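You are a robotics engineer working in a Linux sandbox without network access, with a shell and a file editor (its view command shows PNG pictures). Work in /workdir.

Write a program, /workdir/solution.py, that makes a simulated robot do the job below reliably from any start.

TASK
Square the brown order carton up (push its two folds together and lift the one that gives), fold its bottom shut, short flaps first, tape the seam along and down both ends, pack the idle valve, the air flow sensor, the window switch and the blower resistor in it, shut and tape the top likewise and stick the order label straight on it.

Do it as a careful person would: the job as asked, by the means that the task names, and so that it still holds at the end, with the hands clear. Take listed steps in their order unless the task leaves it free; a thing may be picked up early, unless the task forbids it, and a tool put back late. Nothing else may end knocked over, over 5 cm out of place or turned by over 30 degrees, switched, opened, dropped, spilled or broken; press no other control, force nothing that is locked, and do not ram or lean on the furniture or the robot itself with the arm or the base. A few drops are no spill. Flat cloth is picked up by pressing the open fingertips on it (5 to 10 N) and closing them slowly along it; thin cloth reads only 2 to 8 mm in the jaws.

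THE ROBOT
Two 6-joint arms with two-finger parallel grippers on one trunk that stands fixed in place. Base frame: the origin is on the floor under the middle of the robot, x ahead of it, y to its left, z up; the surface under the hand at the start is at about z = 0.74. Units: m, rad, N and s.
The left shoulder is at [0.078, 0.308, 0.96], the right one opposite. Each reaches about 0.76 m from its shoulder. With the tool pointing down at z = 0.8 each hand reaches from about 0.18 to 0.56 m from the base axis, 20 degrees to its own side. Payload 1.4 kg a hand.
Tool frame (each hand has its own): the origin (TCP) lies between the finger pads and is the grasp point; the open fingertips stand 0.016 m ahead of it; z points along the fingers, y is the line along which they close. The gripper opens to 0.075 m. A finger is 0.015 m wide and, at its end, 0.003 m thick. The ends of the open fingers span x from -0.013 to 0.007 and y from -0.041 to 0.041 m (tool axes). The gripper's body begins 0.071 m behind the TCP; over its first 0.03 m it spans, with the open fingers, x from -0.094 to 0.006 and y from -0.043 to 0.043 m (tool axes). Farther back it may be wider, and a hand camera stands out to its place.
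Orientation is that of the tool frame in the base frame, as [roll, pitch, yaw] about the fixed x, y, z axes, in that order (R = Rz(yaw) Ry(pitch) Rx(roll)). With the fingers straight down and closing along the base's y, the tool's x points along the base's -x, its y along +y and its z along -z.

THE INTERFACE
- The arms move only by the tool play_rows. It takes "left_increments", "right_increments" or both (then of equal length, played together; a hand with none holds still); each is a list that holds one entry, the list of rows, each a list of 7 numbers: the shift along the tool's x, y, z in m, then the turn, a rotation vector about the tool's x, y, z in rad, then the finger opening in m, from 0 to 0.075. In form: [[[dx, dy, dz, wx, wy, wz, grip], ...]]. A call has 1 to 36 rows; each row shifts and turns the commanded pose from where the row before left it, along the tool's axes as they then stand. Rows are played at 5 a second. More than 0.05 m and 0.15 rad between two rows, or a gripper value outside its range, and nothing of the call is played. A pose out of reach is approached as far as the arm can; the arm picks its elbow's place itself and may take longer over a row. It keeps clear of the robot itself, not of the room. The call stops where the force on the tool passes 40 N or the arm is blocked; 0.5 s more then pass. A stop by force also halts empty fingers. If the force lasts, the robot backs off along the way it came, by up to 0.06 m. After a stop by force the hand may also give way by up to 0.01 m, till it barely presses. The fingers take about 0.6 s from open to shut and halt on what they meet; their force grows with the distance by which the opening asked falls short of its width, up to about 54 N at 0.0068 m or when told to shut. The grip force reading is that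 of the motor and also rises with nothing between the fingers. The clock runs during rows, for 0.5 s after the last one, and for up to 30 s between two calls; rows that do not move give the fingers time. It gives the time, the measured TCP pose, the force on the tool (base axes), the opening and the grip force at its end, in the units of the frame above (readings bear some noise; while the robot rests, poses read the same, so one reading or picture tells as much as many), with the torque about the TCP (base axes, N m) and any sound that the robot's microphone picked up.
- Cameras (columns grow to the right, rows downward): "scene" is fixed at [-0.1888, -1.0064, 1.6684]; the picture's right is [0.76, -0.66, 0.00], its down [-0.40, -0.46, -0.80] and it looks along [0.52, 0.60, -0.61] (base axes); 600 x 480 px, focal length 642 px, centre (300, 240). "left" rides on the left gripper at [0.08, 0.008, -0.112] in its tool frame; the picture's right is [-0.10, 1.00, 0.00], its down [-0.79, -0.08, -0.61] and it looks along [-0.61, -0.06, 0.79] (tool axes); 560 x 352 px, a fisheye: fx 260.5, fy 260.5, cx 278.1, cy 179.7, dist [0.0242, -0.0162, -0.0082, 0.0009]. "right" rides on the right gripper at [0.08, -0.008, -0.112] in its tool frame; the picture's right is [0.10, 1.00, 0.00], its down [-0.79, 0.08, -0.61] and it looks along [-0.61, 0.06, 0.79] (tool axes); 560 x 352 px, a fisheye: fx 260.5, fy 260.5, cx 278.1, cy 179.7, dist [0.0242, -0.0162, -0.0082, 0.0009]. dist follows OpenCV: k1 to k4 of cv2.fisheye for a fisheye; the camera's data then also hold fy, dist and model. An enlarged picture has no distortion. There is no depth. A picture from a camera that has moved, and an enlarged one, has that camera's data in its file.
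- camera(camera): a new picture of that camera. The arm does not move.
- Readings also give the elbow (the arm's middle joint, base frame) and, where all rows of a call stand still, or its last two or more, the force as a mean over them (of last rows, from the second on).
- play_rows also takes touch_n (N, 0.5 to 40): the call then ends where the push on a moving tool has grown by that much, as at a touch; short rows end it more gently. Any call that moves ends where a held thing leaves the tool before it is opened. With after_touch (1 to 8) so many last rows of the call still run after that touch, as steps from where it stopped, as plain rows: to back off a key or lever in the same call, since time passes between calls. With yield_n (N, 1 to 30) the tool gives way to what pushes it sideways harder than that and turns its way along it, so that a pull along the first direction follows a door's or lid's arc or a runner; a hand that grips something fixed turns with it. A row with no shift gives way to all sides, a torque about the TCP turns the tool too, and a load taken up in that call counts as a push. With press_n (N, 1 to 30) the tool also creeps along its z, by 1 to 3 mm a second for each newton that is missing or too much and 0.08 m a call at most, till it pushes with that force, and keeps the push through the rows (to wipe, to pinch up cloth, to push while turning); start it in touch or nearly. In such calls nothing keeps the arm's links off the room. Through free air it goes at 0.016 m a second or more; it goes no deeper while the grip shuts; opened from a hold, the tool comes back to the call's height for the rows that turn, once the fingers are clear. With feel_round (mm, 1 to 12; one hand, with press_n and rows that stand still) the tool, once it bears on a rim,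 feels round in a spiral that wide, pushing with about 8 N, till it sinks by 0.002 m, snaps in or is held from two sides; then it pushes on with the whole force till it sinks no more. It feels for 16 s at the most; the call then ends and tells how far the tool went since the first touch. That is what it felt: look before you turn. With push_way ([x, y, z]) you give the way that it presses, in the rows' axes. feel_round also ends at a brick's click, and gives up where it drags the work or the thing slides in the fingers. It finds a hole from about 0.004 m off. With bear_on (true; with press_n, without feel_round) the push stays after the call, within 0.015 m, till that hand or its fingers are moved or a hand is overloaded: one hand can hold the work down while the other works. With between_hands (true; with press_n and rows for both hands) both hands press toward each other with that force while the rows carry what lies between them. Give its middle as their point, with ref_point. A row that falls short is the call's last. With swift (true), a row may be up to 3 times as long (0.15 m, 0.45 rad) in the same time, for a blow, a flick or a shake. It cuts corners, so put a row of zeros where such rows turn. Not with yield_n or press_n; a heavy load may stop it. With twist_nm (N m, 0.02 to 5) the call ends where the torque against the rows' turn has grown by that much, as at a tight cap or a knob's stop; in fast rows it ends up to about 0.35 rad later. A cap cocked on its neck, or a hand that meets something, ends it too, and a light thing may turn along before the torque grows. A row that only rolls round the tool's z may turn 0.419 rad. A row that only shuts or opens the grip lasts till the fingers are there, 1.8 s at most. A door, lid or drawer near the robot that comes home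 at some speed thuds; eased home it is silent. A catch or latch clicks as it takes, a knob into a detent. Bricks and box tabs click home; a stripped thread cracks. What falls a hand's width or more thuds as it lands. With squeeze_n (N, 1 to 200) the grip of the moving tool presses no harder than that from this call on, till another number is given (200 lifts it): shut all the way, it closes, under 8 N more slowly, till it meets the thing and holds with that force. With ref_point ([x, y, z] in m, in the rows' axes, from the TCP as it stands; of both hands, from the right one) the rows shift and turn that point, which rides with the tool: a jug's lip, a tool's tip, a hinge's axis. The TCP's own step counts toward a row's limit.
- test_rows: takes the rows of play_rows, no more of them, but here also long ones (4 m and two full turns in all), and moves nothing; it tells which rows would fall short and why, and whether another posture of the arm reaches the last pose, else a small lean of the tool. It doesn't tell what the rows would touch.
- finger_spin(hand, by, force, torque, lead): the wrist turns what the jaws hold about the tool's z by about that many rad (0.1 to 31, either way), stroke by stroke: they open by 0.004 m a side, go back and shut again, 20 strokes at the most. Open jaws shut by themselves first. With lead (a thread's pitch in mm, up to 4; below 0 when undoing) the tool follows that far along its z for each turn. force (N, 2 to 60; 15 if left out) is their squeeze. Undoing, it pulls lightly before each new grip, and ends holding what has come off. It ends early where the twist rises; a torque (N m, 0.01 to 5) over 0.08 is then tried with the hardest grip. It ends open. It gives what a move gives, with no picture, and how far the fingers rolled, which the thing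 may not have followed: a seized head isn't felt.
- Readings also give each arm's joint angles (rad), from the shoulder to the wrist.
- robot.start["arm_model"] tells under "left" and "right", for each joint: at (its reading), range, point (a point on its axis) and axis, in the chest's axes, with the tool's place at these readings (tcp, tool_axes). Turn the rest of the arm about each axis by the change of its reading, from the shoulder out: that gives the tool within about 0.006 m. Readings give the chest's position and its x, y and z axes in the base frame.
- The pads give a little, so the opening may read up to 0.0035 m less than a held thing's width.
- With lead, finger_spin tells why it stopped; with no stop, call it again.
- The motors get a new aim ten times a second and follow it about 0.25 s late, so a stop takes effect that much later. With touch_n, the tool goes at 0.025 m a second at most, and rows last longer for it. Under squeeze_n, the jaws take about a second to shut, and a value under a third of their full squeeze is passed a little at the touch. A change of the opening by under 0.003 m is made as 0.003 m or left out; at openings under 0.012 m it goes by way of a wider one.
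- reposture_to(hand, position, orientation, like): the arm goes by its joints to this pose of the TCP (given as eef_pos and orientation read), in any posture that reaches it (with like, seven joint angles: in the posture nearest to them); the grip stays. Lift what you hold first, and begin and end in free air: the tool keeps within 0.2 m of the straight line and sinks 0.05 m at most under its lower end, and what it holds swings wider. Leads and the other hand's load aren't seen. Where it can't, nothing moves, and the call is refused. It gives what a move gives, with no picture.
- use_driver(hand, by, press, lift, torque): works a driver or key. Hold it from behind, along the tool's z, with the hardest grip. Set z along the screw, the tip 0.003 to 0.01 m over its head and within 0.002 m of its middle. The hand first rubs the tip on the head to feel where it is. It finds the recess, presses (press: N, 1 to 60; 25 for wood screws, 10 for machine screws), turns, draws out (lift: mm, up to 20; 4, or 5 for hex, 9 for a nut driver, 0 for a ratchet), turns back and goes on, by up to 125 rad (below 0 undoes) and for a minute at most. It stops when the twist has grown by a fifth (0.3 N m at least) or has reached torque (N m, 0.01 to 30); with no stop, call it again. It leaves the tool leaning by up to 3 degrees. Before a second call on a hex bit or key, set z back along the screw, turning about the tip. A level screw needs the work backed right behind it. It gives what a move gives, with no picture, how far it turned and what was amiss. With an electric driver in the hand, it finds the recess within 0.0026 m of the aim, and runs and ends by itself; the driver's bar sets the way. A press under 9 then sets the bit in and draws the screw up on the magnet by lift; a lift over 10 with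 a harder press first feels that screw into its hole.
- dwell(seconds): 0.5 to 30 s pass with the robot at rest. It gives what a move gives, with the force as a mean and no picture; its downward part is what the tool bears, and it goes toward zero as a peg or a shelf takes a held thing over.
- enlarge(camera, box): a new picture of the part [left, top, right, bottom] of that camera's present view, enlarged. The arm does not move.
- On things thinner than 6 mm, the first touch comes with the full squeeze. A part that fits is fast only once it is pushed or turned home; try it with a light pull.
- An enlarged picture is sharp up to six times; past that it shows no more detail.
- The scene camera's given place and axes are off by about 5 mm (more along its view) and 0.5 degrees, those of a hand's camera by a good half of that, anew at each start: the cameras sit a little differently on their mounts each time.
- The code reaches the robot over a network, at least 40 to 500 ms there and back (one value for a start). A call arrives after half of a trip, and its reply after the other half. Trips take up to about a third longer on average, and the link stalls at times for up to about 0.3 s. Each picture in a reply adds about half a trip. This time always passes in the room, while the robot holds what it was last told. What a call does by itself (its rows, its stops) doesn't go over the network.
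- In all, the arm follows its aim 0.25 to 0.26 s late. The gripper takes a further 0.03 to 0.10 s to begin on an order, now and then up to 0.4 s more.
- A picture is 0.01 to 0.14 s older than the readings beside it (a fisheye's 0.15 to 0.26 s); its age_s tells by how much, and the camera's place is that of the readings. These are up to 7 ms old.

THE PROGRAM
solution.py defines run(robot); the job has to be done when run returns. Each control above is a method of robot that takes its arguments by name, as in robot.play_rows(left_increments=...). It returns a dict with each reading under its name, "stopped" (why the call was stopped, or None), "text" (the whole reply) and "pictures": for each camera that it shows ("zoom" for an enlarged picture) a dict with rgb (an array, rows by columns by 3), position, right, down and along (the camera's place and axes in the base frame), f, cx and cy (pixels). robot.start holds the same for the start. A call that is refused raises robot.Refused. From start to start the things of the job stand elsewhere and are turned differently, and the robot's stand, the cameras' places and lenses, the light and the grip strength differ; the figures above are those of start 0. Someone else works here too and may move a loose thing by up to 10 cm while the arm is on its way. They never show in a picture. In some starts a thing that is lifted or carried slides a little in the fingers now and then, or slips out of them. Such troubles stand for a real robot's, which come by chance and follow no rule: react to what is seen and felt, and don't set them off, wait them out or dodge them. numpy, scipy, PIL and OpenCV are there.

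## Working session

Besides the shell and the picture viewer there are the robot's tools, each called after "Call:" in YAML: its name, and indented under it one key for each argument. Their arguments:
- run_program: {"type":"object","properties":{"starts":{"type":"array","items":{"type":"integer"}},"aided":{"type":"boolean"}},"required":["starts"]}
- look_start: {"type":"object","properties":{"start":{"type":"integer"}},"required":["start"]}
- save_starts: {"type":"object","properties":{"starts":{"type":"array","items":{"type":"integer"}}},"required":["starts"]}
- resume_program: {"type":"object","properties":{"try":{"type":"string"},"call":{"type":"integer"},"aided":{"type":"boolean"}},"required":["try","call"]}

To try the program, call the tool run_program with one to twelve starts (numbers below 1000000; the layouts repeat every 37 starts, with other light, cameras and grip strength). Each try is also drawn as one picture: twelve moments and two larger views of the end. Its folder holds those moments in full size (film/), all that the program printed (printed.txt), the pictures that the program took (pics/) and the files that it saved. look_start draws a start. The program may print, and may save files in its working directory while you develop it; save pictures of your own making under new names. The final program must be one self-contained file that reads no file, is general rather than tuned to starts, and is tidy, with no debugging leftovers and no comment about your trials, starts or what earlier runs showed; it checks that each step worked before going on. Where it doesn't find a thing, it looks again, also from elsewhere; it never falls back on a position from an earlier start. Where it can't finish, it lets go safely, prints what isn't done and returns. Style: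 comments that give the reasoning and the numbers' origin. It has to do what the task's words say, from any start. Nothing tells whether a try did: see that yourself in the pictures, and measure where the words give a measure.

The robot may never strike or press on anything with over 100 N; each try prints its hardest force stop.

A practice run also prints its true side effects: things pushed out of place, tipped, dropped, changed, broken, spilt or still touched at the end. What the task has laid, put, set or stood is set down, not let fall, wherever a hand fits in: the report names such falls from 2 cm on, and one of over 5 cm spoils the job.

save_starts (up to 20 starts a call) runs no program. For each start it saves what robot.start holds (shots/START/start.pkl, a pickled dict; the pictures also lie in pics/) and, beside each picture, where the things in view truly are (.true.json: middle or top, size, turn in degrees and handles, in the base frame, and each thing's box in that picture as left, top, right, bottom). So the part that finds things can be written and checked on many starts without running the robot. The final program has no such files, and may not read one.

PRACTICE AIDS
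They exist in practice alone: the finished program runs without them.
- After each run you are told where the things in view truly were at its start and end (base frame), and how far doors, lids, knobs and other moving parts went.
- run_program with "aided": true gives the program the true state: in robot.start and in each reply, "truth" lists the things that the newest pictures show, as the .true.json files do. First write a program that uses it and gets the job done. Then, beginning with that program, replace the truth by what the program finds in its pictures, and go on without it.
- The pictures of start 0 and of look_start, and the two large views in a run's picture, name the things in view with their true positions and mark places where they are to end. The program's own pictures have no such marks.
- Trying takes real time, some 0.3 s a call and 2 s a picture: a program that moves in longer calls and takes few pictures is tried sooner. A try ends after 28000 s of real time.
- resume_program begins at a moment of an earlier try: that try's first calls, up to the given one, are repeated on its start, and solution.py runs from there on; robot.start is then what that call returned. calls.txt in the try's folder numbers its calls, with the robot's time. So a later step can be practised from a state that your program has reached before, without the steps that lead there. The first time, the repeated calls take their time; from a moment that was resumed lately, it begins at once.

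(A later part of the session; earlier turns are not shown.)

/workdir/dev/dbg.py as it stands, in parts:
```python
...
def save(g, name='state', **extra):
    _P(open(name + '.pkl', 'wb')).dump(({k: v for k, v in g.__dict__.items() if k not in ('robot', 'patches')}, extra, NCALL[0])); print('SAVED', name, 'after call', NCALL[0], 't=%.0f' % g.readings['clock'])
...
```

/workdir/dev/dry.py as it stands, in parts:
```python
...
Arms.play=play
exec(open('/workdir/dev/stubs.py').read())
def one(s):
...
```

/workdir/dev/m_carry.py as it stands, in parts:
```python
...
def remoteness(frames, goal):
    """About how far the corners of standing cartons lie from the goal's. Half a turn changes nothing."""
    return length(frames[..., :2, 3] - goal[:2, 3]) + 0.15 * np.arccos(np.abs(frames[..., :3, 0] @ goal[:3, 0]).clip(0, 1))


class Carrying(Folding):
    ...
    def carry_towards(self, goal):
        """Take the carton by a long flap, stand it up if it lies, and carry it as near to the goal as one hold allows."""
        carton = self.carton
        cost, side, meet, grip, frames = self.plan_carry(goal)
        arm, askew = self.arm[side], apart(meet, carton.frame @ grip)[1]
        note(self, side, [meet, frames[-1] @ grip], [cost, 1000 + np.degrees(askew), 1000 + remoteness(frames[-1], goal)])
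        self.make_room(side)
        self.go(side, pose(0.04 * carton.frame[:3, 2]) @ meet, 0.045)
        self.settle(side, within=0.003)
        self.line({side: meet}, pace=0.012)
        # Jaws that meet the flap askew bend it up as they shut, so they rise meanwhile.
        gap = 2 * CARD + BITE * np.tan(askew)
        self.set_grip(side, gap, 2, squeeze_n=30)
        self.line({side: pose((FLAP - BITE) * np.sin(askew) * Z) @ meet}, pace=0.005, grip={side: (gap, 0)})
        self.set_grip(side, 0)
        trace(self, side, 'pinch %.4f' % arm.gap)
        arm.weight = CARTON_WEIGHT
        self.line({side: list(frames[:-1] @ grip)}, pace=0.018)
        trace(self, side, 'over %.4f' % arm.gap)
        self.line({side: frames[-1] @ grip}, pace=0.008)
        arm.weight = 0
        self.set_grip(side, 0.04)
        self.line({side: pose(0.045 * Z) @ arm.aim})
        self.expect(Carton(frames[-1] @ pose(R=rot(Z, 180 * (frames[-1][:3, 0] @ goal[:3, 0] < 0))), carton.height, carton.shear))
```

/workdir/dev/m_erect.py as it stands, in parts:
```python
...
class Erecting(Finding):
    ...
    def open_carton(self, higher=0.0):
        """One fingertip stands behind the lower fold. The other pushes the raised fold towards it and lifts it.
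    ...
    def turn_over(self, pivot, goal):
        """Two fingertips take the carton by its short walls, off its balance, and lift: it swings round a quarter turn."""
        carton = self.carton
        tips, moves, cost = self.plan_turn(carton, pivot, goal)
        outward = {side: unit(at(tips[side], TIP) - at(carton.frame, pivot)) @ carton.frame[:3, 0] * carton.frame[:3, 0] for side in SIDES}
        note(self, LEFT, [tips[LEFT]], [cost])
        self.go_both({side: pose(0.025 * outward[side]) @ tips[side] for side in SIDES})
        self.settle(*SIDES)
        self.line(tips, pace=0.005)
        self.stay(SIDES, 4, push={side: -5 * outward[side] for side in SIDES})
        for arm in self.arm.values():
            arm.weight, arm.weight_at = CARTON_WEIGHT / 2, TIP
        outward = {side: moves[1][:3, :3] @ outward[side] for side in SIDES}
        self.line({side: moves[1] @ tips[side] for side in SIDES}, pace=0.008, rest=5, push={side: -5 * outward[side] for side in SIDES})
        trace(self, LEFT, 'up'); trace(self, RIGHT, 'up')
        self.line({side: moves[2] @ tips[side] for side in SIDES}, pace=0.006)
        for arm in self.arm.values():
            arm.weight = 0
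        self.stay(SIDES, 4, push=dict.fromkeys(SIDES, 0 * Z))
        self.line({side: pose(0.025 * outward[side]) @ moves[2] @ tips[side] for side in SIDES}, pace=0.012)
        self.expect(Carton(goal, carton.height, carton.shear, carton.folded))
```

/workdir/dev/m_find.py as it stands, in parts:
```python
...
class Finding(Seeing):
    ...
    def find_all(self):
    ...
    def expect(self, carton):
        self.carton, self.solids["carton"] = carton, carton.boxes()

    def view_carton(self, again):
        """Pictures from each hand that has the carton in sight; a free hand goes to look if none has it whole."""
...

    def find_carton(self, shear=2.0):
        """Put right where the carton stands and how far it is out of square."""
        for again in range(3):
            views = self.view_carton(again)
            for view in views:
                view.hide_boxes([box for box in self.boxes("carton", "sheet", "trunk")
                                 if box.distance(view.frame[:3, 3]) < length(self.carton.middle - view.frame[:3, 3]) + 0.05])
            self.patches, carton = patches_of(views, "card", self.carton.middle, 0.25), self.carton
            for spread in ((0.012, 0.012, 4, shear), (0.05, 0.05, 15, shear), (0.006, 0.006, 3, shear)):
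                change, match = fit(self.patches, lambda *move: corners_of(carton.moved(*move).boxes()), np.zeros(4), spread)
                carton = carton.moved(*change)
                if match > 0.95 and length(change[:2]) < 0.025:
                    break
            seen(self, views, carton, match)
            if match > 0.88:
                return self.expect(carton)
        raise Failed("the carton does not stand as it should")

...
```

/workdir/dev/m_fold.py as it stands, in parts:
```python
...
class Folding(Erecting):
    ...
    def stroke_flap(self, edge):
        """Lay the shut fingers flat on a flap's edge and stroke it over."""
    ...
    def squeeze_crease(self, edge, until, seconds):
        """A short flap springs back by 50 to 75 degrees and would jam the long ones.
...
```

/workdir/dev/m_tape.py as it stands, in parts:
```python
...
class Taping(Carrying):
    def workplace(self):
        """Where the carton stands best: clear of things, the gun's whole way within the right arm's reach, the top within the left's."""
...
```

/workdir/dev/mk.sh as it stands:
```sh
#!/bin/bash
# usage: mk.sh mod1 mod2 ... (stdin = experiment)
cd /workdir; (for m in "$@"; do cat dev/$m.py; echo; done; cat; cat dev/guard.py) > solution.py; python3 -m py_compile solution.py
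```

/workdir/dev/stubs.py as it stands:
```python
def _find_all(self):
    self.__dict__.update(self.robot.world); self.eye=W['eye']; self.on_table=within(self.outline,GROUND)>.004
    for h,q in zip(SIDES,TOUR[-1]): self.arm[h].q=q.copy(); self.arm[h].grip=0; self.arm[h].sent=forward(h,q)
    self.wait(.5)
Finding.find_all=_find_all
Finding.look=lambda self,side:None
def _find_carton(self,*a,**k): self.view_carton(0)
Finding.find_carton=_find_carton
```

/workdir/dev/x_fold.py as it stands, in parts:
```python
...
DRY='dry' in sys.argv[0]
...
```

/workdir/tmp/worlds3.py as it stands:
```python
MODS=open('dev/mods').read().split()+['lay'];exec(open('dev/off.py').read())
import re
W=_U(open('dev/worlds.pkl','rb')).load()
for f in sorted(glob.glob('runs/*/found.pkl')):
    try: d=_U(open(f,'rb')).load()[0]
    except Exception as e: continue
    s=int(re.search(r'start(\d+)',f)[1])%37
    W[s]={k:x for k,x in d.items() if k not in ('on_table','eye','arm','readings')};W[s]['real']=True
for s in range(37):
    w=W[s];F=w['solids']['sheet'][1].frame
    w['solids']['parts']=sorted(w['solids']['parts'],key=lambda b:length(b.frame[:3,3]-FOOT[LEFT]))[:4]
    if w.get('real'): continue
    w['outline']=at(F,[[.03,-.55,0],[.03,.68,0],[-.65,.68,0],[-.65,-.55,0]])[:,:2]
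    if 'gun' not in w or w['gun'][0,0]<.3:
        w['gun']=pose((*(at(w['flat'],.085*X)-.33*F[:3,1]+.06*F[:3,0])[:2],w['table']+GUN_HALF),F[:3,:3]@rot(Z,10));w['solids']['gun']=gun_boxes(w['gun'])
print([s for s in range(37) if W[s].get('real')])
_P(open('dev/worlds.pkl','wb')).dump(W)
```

View /workdir/tmp/a.png

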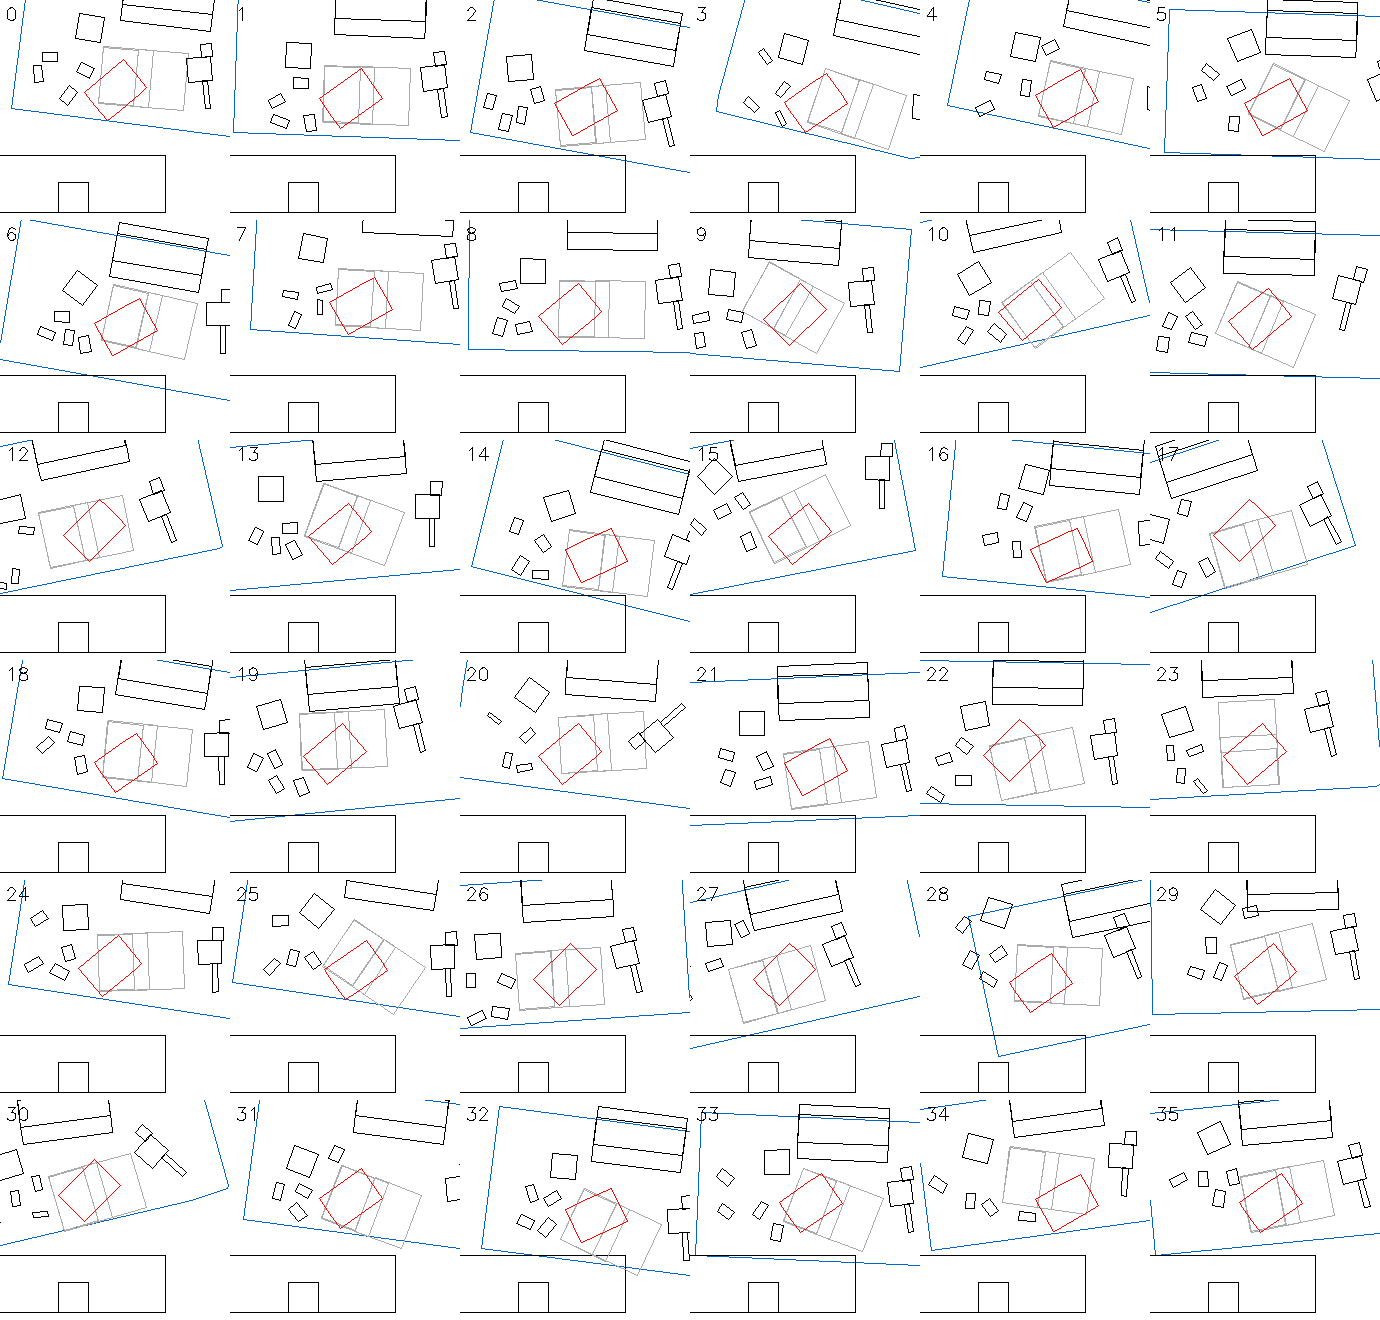

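```bash
cd /workdir && python3 - <<'E'
s=open('/workdir/dev/m_carry.py').read()
s+='''
    def bring_to(self, goal):
        for _ in range(4):
            if self.carton.frame[2, 2] > 0.5 and remoteness(self.carton.frame, goal) < 0.035:
                return
            self.carry_towards(goal)
            self.find_carton(3)

    def fold_flaps(self, place):
        self.bring_to(place)
        for edge in ENDS:
            self.stroke_flap(edge)
            self.find_carton(**{edge: 55})
            self.squeeze_crease(edge, 160, 3)
            self.find_carton(**{edge: 90})
        self.bring_to(place)
        save(self, 'short')
        for edge in SIDES:
            self.stroke_flap(edge)
            self.find_carton(**{edge: 45})
'''
s=s.replace("carton.height, carton.shear))","carton.height, carton.shear, carton.folded))")
open('/workdir/dev/m_carry.py','w').write(s)
s=open('/workdir/dev/m_find.py').read()
s=s.replace('''    def find_carton(self, shear=2.0):
        """Put right where the carton stands and how far it is out of square."""
''','''    def find_carton(self, shear=2.0, **folded):
        """Put right where the carton stands and how far it is out of square."""
        self.carton.folded.update(folded)
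        self.expect(self.carton)
''')
open('/workdir/dev/m_find.py','w').write(s)
s=open('/workdir/dev/stubs.py').read()
s=s.replace("def _find_carton(self,*a,**k): self.view_carton(0)","def _find_carton(self,shear=0,**k): self.carton.folded.update(k); self.expect(self.carton); self.view_carton(0)")
open('/workdir/dev/stubs.py','w').write(s)
E
cat > tmp/run.py <<'E'
def run(robot):
    global TRACE
    TRACE=0
    g=Taping(robot)
    try:
        g.find_all(); save(g,'found')
        if not g.open_carton(): return
        g.find_carton(6); save(g,'open')
        w=g.workplace(); TRACE=1; g.bring_to(w); save(g,'up'); TRACE=0
        g.fold_flaps(w); save(g,'long')
    except Failed as e:
        if DRY: raise
        print('FAILED',e)
E
python3 tmp/worlds3.py | tail -3; dev/mk.sh $(cat dev/mods) < tmp/run.py && OVER=3 timeout 550 python3 dev/dry.py all | cut -c1-230
```

```text
[1, 3, 7, 12, 20, 23, 30]
0: open_cR 4.2, open_cL 4.2, squeezR 3.4, squeezR 4.3 => ok (sim 277 cpu 12)
1: squeezR 3.3, squeezR 3.6 => ok (sim 295 cpu 13)
2: open_cR 24.1, open_cL 24.1, squeezR 3.3, squeezR 3.5 => ok (sim 303 cpu 13)
3: squeezR 3.3, squeezR 3.5 => ok (sim 311 cpu 12)
4: workplR 7.7, squeezR 3.3, squeezR 3.5 => ok (sim 338 cpu 12)
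5: squeezR 3.3, squeezR 3.4 => ok (sim 307 cpu 13)
6: squeezR 3.3, squeezR 3.4 => ok (sim 307 cpu 14)
7: workplR 6.0, squeezR 3.3, squeezR 3.9 => ok (sim 270 cpu 12)
8: squeezR 3.3, squeezR 3.5 => ok (sim 301 cpu 13)
9: open_cR 4.5, open_cL 4.5, squeezR 3.4, squeezR 3.7 => ok (sim 293 cpu 17)
10: open_cR 154.9, open_cL 154.9 => FAILED the right arm cannot reach in open_carton>go_both>go (sim 42 cpu 0)
11: squeezR 3.3, squeezR 3.8 => ok (sim 290 cpu 17)
12: squeezR 3.4, squeezR 5.1 => ok (sim 278 cpu 13)
13: squeezR 3.3, squeezR 3.5 => ok (sim 300 cpu 13)
14: squeezR 3.3, squeezR 3.5 => ok (sim 300 cpu 12)
15: squeezR 3.3, squeezR 3.5 => ok (sim 298 cpu 13)
16: open_cR 10.3, open_cL 10.3, workplR 3.7, squeezR 3.3, squeezR 3.4 => ok (sim 314 cpu 10)
17: squeezR 3.4, squeezR 4.9 => ok (sim 276 cpu 13)
18: squeezR 3.3, squeezR 3.5 => ok (sim 304 cpu 13)
19: squeezR 3.3, squeezR 3.5 => ok (sim 279 cpu 13)
20: open_cR 26.6, open_cL 26.6, squeezR 3.4, squeezR 3.7 => ok (sim 285 cpu 12)
21: squeezR 3.3, squeezR 3.5 => ok (sim 300 cpu 12)
22: open_cR 6.1, open_cL 6.1, squeezR 3.3, squeezR 4.4 => ok (sim 282 cpu 13)
23: open_cR 525.8, open_cL 525.8 => FAILED the right arm cannot reach in open_carton>go_both>go (sim 42 cpu 0)
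24: open_cR 4.4, open_cL 4.4, squeezR 3.4, squeezR 5.1 => ok (sim 280 cpu 11)
25: open_cR 109.0, open_cL 109.0 => FAILED the left arm cannot reach in open_carton>go_both>go (sim 49 cpu 0)
26: open_cR 6.0, open_cL 6.0, squeezR 3.4, squeezR 4.4 => ok (sim 277 cpu 14)
27: squeezR 3.4, squeezR 4.9 => ok (sim 280 cpu 14)
28: squeezR 3.3, squeezR 3.7 => ok (sim 295 cpu 14)
29: open_cR 6.7, open_cL 6.7, squeezR 3.3, squeezR 3.8 => ok (sim 295 cpu 14)
30: squeezR 3.5, squeezR 6.1 => ok (sim 272 cpu 13)
31: squeezR 3.4, squeezR 3.7 => ok (sim 306 cpu 13)
32: squeezR 3.3, squeezR 3.5 => ok (sim 321 cpu 13)
33: squeezR 3.4, squeezR 3.7 => ok (sim 297 cpu 13)
34: squeezR 3.5, squeezR 6.7 => ok (sim 280 cpu 12)
35: squeezR 3.3, squeezR 3.5 => ok (sim 289 cpu 13)
36: open_cR 9.9, open_cL 9.9, LOW(go_both r -0.00), LOW(set_grip r -0.00), LOW(open_carton r -0.00), carry_R 7.8, squeezR 3.3, squeezR 3.5 => ok (sim 337 cpu 13)
```

Call:
run_program:
  starts: [1,30,7]
  aided: true

```text
start 1: the program ran to its end; ended at 334 s after 144 calls; force stops 0; side effects: none; picture: runs/063_start1/film.png
truly, at the start (base frame, m): brown order carton middle [0.459, -0.215, 0.743], turned -92.0 degrees; idle valve middle [0.513, 0.012, 0.759], turned -91.0 degrees; brown order carton inside top [0.414, -0.214, 0.829], turned -92.0 degrees; air flow sensor middle [0.324, -0.033, 0.754], turned 9.0 degrees; window switch middle [0.33, 0.112, 0.756], turned 68.0 degrees; blower resistor middle [0.428, 0.127, 0.756], turned 120.0 degrees; order label middle [0.618, 0.024, 0.816], turned -92.0 degrees; brown order carton left bottom flap middle [0.37, -0.177, 0.749], turned to 0.0 degrees (shut 90.0, open 0.0); brown order carton front bottom flap middle [0.365, -0.212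, 0.743], turned to 0.0 degrees (shut 90.0, open 0.0); brown order carton left wall middle [0.46, -0.18, 0.749], turned to 2.0 degrees (shut 90.0, open 0.0); brown order carton back bottom flap middle [0.359, -0.382, 0.752], turned to 0.0 degrees (shut 90.0, open 0.0); brown order carton back wall middle [0.452, -0.385, 0.752], turned to 178.0 degrees (shut 90.0, open 0.0); brown order carton right bottom flap middle [0.361, -0.417, 0.746], turned to -0.0 degrees (shut 90.0, open 0.0); brown order carton left top flap middle [0.55, -0.184, 0.749], turned to 0.0 degrees (shut 90.0, open 0.0); brown order carton front top flap middle [0.553, -0.219, 0.743], turned to 0.0 degrees (shut 90.0, open 0.0); brown order carton right wall middle [0.451, -0.421, 0.746], turned to 2.0 degrees (shut 90.0, open 0.0)
truly, at the end (base frame, m): brown order carton middle [0.404, -0.236, 0.877], turned -42.0 degrees; idle valve middle [0.513, 0.012, 0.759], turned -91.0 degrees; air flow sensor middle [0.324, -0.033, 0.754], turned 9.0 degrees; window switch middle [0.33, 0.112, 0.756], turned 68.0 degrees; blower resistor middle [0.428, 0.127, 0.756], turned 120.0 degrees; order label middle [0.618, 0.024, 0.816], turned -92.0 degrees; brown order carton front bottom flap middle [0.426, -0.212, 0.957], turned to 48.4 degrees (shut 90.0, open 0.0); brown order carton back bottom flap middle [0.501, -0.134, 0.956], turned to 49.6 degrees (shut 90.0, open 0.0); brown order carton left bottom flap middle [0.404, -0.121, 0.924], turned to 90.5 degrees (shut 90.0, open 0.0); brown order carton right bottom flap middle [0.523, -0.225, 0.925], turned to 89.3 degrees (shut 90.0, open 0.0); brown order carton back wall middle [0.523, -0.109, 0.877], turned to 91.5 degrees (shut 90.0, open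 0.0); brown order carton left wall middle [0.373, -0.091, 0.877], turned to 88.5 degrees (shut 90.0, open 0.0); brown order carton right wall middle [0.554, -0.254, 0.877], turned to 88.5 degrees (shut 90.0, open 0.0); brown order carton front top flap middle [0.404, -0.235, 0.783], turned to 0.6 degrees (shut 90.0, open 0.0); brown order carton back top flap middle [0.523, -0.11, 0.783], turned to 0.3 degrees (shut 90.0, open 0.0); brown order carton left top flap middle [0.374, -0.092, 0.787], turned to 1.2 degrees (shut 90.0, open 0.0)
truly, parts that move: brown order carton left bottom flap turns from 90 (shut) to 0 (open) degrees: 0 at the start, 0 to 157.9 on the way, 90.5 at the end; brown order carton front bottom flap turns from 90 (shut) to 0 (open) degrees: 0 at the start, -5.9 to 90.3 on the way, 48.4 at the end; brown order carton left wall turns from 90 (shut) to 0 (open) degrees: 2 at the start, 2 to 135 on the way, 88.5 at the end; brown order carton back bottom flap turns from 90 (shut) to 0 (open) degrees: 0 at the start, -7.5 to 90.3 on the way, 49.6 at the end; brown order carton back wall turns from 90 (shut) to 0 (open) degrees: 178 at the start, 45 to 178 on the way, 91.5 at the end; brown order carton right bottom flap turns from 90 (shut) to 0 (open) degrees: -0 at the start, -1.4 to 155.5 on the way, 89.3 at the end; brown order carton left top flap turns from 90 (shut) to 0 (open) degrees: 0 at the start, 0 to 1.2 on the way, 1.2 at the end; brown order carton front top flap turns from 90 (shut) to 0 (open) degrees: 0 at the start, -2.9 to 8.8 on the way, 0.6 at the end
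 box [ 0.45  -0.168  0.877] yaw -42.8 z [-0. -0. -1.]
  seen [60] t=153 match 0.981 [ 0.447 -0.162  0.871] yaw -41.7 shear -5.9 moved [-13.  13.] | true lw=83 [-3.  6. -6.] 1.1
SAVED up after call 60 t=153
stroke_flap left[0.14  inf 0.35 0.56] [(80, -1, -20), (80, -1, -20), (75, -1, -20), (75, -1, -20), (75, -2, -20), (70, -2, -19), (60, 0, -10), (50, 0, -10)]
  box [ 0.433 -0.162  0.877] yaw -46.0 z [ 0. -0. -1.]
  seen [73] t=180 match 0.983 [ 0.425 -0.155  0.871] yaw -44.6 shear -0.3 moved [-22.   7.] | true lbf=66 lw=88 [-8.  7. -6.] 1.4
squeeze_crease right[4.42 3.33] [(10, 1, -8), (10, 1, -7), (10, 1, -8), (10, 1, -8), (9, 6, -8)]
  box [ 0.422 -0.152  0.877] yaw -49.2 z [-0. -0. -1.]
  seen [83] t=209 match 0.947 [ 0.421 -0.147  0.871] yaw -46.8 shear -2.0 moved [-4.  9.] | true lbf=97 lw=88 [-1.  5. -6.] 2.4
stroke_flap right[ inf 3.14 3.75 0.55] [(31, -26, -89), (29, -28, -86), (28, -29, -83), (26, -31, -80), (20, -30, -77), (21, -17, -82), (16, -16, -82), (12, -14, -83)]
  box [ 0.427 -0.153  0.877] yaw -48.5 z [-0.  0. -1.]
  seen [97] t=235 match 0.923 [ 0.421 -0.148  0.871] yaw -47.4 shear -1.1 moved [-0. -1.] | true lbf=91 rbf=64 lw=88 [-7.  5. -6.] 1.2
squeeze_crease right[456.05   3.43] [(15, 4, -33), (12, 9, -35), (12, 8, -34), (12, 8, -34), (15, 4, -35)]
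  box [ 0.426 -0.158  0.877] yaw -44.2 z [-0. -0. -1.]
  seen [107] t=260 match 0.957 [ 0.425 -0.151  0.871] yaw -43.4 shear 0.7 moved [ 4. -2.] | true lbf=91 rbf=89 lw=92 [-2.  7. -6.] 0.8
carry_towards right[   0.27 1000.   1000.  ] [(12, -28, 65), (17, -25, 53)]
  box [ 0.459 -0.182  0.877] yaw -42.0 z [-0.03  0.   -1.  ]
  seen [121] t=284 match 0.961 [ 0.465 -0.181  0.871] yaw -40.8 shear 0.8 moved [ 5. -6.] | true lbf=91 rbf=89 lw=90 [ 6.  1. -6.] 1.2
SAVED short after call 121 t=284
stroke_flap left[0.1  3.02  inf 0.41] [(59, -58, 77), (55, -56, 86), (52, -54, 84), (48, -51, 92), (50, -50, 90), (45, -50, 90)]
  box [ 0.471 -0.167  0.878] yaw -41.7 z [-0.01 -0.02 -1.  ]
  seen [133] t=309 match 0.988 [ 0.466 -0.159  0.871] yaw -42.1 shear -1.0 moved [ 1. 23.] | true bbf=50 lbf=91 rbf=89 lw=88 [-6.  9. -6.] -0.3
stroke_flap right[1.12 6.25 0.07  inf] [(57, 54, -101), (54, 50, -99), (50, 46, -97), (47, 44, -104), (48, 42, -103), (44, 42, -102)]
  box [ 0.465 -0.172  0.877] yaw -41.5 z [ 0.01  0.01 -1.  ]
  seen [144] t=334 match 0.944 [ 0.457 -0.167  0.871] yaw -42.1 shear -3.7 moved [-9. -8.] | true bbf=50 fbf=48 lbf=90 rbf=89 lw=88 [-8.  5. -6.] -0.7
SAVED long after call 144 t=334

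start 30: the program ran to its end; ended at 329 s after 138 calls; force stops 0; side effects: none; picture: runs/063_start30/film.png
truly, at the start (base frame, m): brown order carton middle [0.443, -0.031, 0.751], turned -74.0 degrees; idle valve middle [0.505, 0.176, 0.767], turned 6.0 degrees; brown order carton inside top [0.4, -0.044, 0.838], turned -74.0 degrees; air flow sensor middle [0.359, 0.157, 0.762], turned 101.0 degrees; window switch middle [0.435, 0.275, 0.765], turned 8.0 degrees; blower resistor middle [0.329, 0.39, 0.764], turned 59.0 degrees; order label middle [0.571, 0.306, 0.824], turned -73.0 degrees; brown order carton left bottom flap middle [0.347, -0.023, 0.758], turned to 0.0 degrees (shut 90.0, open 0.0); brown order carton front bottom flap middle [0.353, -0.058, 0.751], turned to 0.0 degrees (shut 90.0, open 0.0); brown order carton left wall middle [0.433, 0.002, 0.758], turned to 2.0 degrees (shut 90.0, open 0.0); brown order carton back bottom flap middle [0.401, -0.221, 0.761], turned to 0.0 degrees (shut 90.0, open 0.0); brown order carton left top flap middle [0.52, 0.028, 0.758], turned to 0.0 degrees (shut 90.0, open 0.0); brown order carton back wall middle [0.491, -0.194, 0.761], turned to 178.0 degrees (shut 90.0, open 0.0); label feeder middle [0.596, 0.314, 0.787], turned -73.0 degrees; brown order carton front top flap middle [0.533, -0.005, 0.751], turned to 0.0 degrees (shut 90.0, open 0.0); brown order carton back top flap middle [0.581, -0.168, 0.761], turned to 0.0 degrees (shut 90.0, open 0.0)
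truly, at the end (base frame, m): brown order carton middle [0.457, -0.133, 0.886], turned -38.0 degrees; idle valve middle [0.505, 0.178, 0.767], turned 7.0 degrees; brown order carton inside top [0.51, -0.064, 0.93], turned -38.0 degrees; air flow sensor middle [0.359, 0.157, 0.762], turned 101.0 degrees; window switch middle [0.435, 0.275, 0.765], turned 8.0 degrees; blower resistor middle [0.329, 0.39, 0.764], turned 59.0 degrees; order label middle [0.571, 0.306, 0.824], turned -73.0 degrees; brown order carton back bottom flap middle [0.547, -0.022, 0.966], turned to 46.7 degrees (shut 90.0, open 0.0); brown order carton front bottom flap middle [0.477, -0.107, 0.965], turned to 48.7 degrees (shut 90.0, open 0.0); brown order carton left bottom flap middle [0.449, -0.017, 0.934], turned to 88.1 degrees (shut 90.0, open 0.0); brown order carton right bottom flap middle [0.574, -0.113, 0.934], turned to 88.0 degrees (shut 90.0, open 0.0); brown order carton back wall middle [0.566, 0.002, 0.886], turned to 91.1 degrees (shut 90.0, open 0.0); brown order carton left wall middle [0.416, 0.01, 0.886], turned to 88.9 degrees (shut 90.0, open 0.0); brown order carton right wall middle [0.608, -0.14, 0.886], turned to 88.9 degrees (shut 90.0, open 0.0); brown order carton back top flap middle [0.566, 0.002, 0.792], turned to 0.3 degrees (shut 90.0, open 0.0); brown order carton front top flap middle [0.457, -0.132, 0.792], turned to 1.0 degrees (shut 90.0, open 0.0)
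truly, parts that move: brown order carton left bottom flap turns from 90 (shut) to 0 (open) degrees: 0 at the start, 0 to 154 on the way, 88.1 at the end; brown order carton front bottom flap turns from 90 (shut) to 0 (open) degrees: 0 at the start, -3.6 to 90.3 on the way, 48.7 at the end; brown order carton left wall turns from 90 (shut) to 0 (open) degrees: 2 at the start, 2 to 135 on the way, 88.9 at the end; brown order carton back bottom flap turns from 90 (shut) to 0 (open) degrees: 0 at the start, -7.8 to 90.3 on the way, 46.7 at the end; brown order carton left top flap turns from 90 (shut) to 0 (open) degrees: 0 at the start, 0 to 2.5 on the way, 1.2 at the end; brown order carton back wall turns from 90 (shut) to 0 (open) degrees: 178 at the start, 45 to 178 on the way, 91.1 at the end; brown order carton front top flap turns from 90 (shut) to 0 (open) degrees: 0 at the start, -2.4 to 9.6 on the way, 1 at the end; brown order carton back top flap turns from 90 (shut) to 0 (open) degrees: 0 at the start, -1.6 to 7.9 on the way, 0.3 at the end
4. -6.]
  box [ 0.507 -0.06   0.886] yaw -41.7 z [ 0.  0. -1.]
  seen [62] t=157 match 0.982 [ 0.513 -0.06   0.876] yaw -40.9 shear -3.1 moved [-7. 15.] | true lw=85 [  7.   1. -10.] 0.8
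SAVED up after call 62 t=157
stroke_flap left[0.13  inf 0.27 0.56] [(85, -1, 10), (85, 0, 10), (80, 0, 10), (80, 1, 10), (75, 1, 10), (70, 1, 10), (60, 1, 10), (50, 0, 10)]
  box [ 0.49  -0.049  0.886] yaw -43.3 z [-0. -0. -1.]
  seen [75] t=183 match 0.994 [ 0.492 -0.044  0.876] yaw -41.9 shear 0.0 moved [-22.  16.] | true lbf=64 lw=88 [  2.   4. -10.] 1.4
squeeze_crease left[3.64 3.67] [(10, 4, 93), (5, 5, 93), (5, 5, 93), (0, 5, 93), (-5, 5, 93)]
  box [ 0.476 -0.032  0.886] yaw -38.5 z [-0. -0. -1.]
  seen [82] t=205 match 0.959 [ 0.482 -0.03   0.876] yaw -38.6 shear -2.8 moved [-9. 15.] | true lbf=88 lw=88 [  7.   2. -10.] -0.1
stroke_flap right[ inf 1.88 4.22 0.48] [(32, -25, -92), (31, -26, -89), (30, -28, -87), (28, -29, -84), (23, -28, -82), (22, -16, -86), (17, -15, -86), (12, -13, -87)]
  box [ 0.483 -0.032  0.886] yaw -38.5 z [-0. -0. -1.]
  seen [95] t=235 match 0.914 [ 0.483 -0.034  0.876] yaw -39.7 shear 0.2 moved [ 1. -4.] | true lbf=88 rbf=63 lw=88 [  1.  -2. -10.] -1.2
squeeze_crease right[120.49   5.16] [(31, -5, -32), (26, 4, -31), (24, 9, -30), (24, 9, -30), (24, 9, -32)]
  box [ 0.487 -0.032  0.886] yaw -36.4 z [ 0. -0. -1.]
  seen [103] t=255 match 0.976 [ 0.497 -0.031  0.876] yaw -34.3 shear 0.6 moved [14.  3.] | true lbf=87 rbf=86 lw=91 [ 10.   1. -10.] 2.1
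carry_towards right[   0.13 1000.   1000.  ] [(7, -29, -104), (7, -29, -103)]
  box [ 0.512 -0.07   0.886] yaw -39.3 z [-0. -0. -1.]
  seen [115] t=277 match 0.965 [ 0.517 -0.074  0.876] yaw -40.9 shear 1.1 moved [-3.  1.] | true lbf=87 rbf=85 lw=89 [  5.  -4. -10.] -1.6
SAVED short after call 115 t=277
stroke_flap left[0.05 3.61  inf 0.61] [(45, -69, 96), (43, -67, 93), (41, -65, 90), (39, -63, 97), (36, -62, 95), (32, -61, 94)]
  box [ 0.519 -0.059  0.886] yaw -38.0 z [-0.01 -0.01 -1.  ]
  seen [127] t=304 match 0.969 [ 0.523 -0.059  0.876] yaw -39.2 shear 0.7 moved [ 6. 15.] | true bbf=47 lbf=88 rbf=87 lw=90 [  4.  -1. -10.] -1.2
stroke_flap right[0.36 4.65 0.08  inf] [(78, 44, 17), (79, 41, 8), (79, 38, -2), (79, 36, -1), (74, 34, -1), (69, 34, -2)]
  box [ 0.513 -0.064  0.886] yaw -37.5 z [ 0.01  0.01 -1.  ]
  seen [138] t=329 match 0.900 [ 0.522 -0.064  0.876] yaw -36.5 shear -2.2 moved [-1. -5.] | true bbf=47 fbf=49 lbf=88 rbf=88 lw=89 [  9.   0. -10.] 0.9
SAVED long after call 138 t=329

start 7: the program ran to its end; ended at 73 s after 33 calls; force stops 0; side effects: none; picture: runs/063_start7/film.png
truly, at the start (base frame, m): brown order carton middle [0.531, -0.285, 0.74], turned -94.0 degrees; idle valve middle [0.547, 0.054, 0.756], turned 69.0 degrees; brown order carton inside top [0.487, -0.282, 0.827], turned -94.0 degrees; air flow sensor middle [0.49, -0.086, 0.751], turned -179.0 degrees; window switch middle [0.432, 0.034, 0.754], turned 156.0 degrees; blower resistor middle [0.586, -0.106, 0.753], turned -73.0 degrees; order label middle [0.75, -0.051, 0.814], turned -101.0 degrees; brown order carton left bottom flap middle [0.444, -0.243, 0.747], turned to 0.0 degrees (shut 90.0, open 0.0); brown order carton front bottom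 flap middle [0.438, -0.278, 0.74], turned to 0.0 degrees (shut 90.0, open 0.0); brown order carton back bottom flap middle [0.425, -0.447, 0.75], turned to 0.0 degrees (shut 90.0, open 0.0); brown order carton left wall middle [0.534, -0.25, 0.747], turned to 2.0 degrees (shut 90.0, open 0.0); brown order carton back wall middle [0.519, -0.454, 0.75], turned to 178.0 degrees (shut 90.0, open 0.0); brown order carton left top flap middle [0.624, -0.256, 0.747], turned to 0.0 degrees (shut 90.0, open 0.0); brown order carton front top flap middle [0.625, -0.292, 0.74], turned to 0.0 degrees (shut 90.0, open 0.0)
truly, at the end (base frame, m): brown order carton middle [0.531, -0.276, 0.74], turned -94.0 degrees; idle valve middle [0.547, 0.054, 0.756], turned 69.0 degrees; brown order carton inside top [0.486, -0.273, 0.827], turned -94.0 degrees; air flow sensor middle [0.49, -0.086, 0.751], turned -179.0 degrees; window switch middle [0.432, 0.034, 0.754], turned 156.0 degrees; blower resistor middle [0.586, -0.106, 0.753], turned -73.0 degrees; order label middle [0.75, -0.051, 0.814], turned -101.0 degrees; brown order carton left wall middle [0.533, -0.241, 0.747], turned to 2.0 degrees (shut 90.0, open 0.0); brown order carton right wall middle [0.518, -0.48, 0.743], turned to 2.0 degrees (shut 90.0, open 0.0); brown order carton left bottom flap middle [0.444, -0.235, 0.747], turned to 0.0 degrees (shut 90.0, open 0.0); brown order carton left top flap middle [0.623, -0.246, 0.747], turned to 0.0 degrees (shut 90.0, open 0.0); brown order carton right bottom flap middle [0.428, -0.474, 0.743], turned to -0.0 degrees (shut 90.0, open 0.0); brown order carton right top flap middle [0.608, -0.486, 0.743], turned to -0.0 degrees (shut 90.0, open 0.0); brown order carton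 back wall middle [0.52, -0.445, 0.75], turned to 178.0 degrees (shut 90.0, open 0.0); brown order carton front bottom flap middle [0.437, -0.27, 0.74], turned to -0.0 degrees (shut 90.0, open 0.0); red tape gun middle [0.626, -0.692, 0.767], turned 9.0 degrees
truly, parts that move: brown order carton left bottom flap turns from 90 (shut) to 0 (open) degrees: 0 at the start, 0 to 0 on the way, 0 at the end; brown order carton front bottom flap turns from 90 (shut) to 0 (open) degrees: 0 at the start, 0 to 0 on the way, -0 at the end; brown order carton back bottom flap turns from 90 (shut) to 0 (open) degrees: 0 at the start, 0 to 0 on the way, 0 at the end; brown order carton left wall turns from 90 (shut) to 0 (open) degrees: 2 at the start, 2 to 2 on the way, 2 at the end; brown order carton back wall turns from 90 (shut) to 0 (open) degrees: 178 at the start, 178 to 178 on the way, 178 at the end; brown order carton left top flap turns from 90 (shut) to 0 (open) degrees: 0 at the start, 0 to 0 on the way, 0 at the end; brown order carton front top flap turns from 90 (shut) to 0 (open) degrees: 0 at the start, 0 to 0 on the way, 0 at the end; brown order carton back top flap turns from 90 (shut) to 0 (open) degrees: 0 at the start, 0 to 0 on the way, 0 at the end
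SAVED found after call 22 t=40
open_carton right[0.74] [(17, 48, -25)]
open_carton left[0.74] [(42, -2, -38)]
gap 0.01422785323833054 0.014
```

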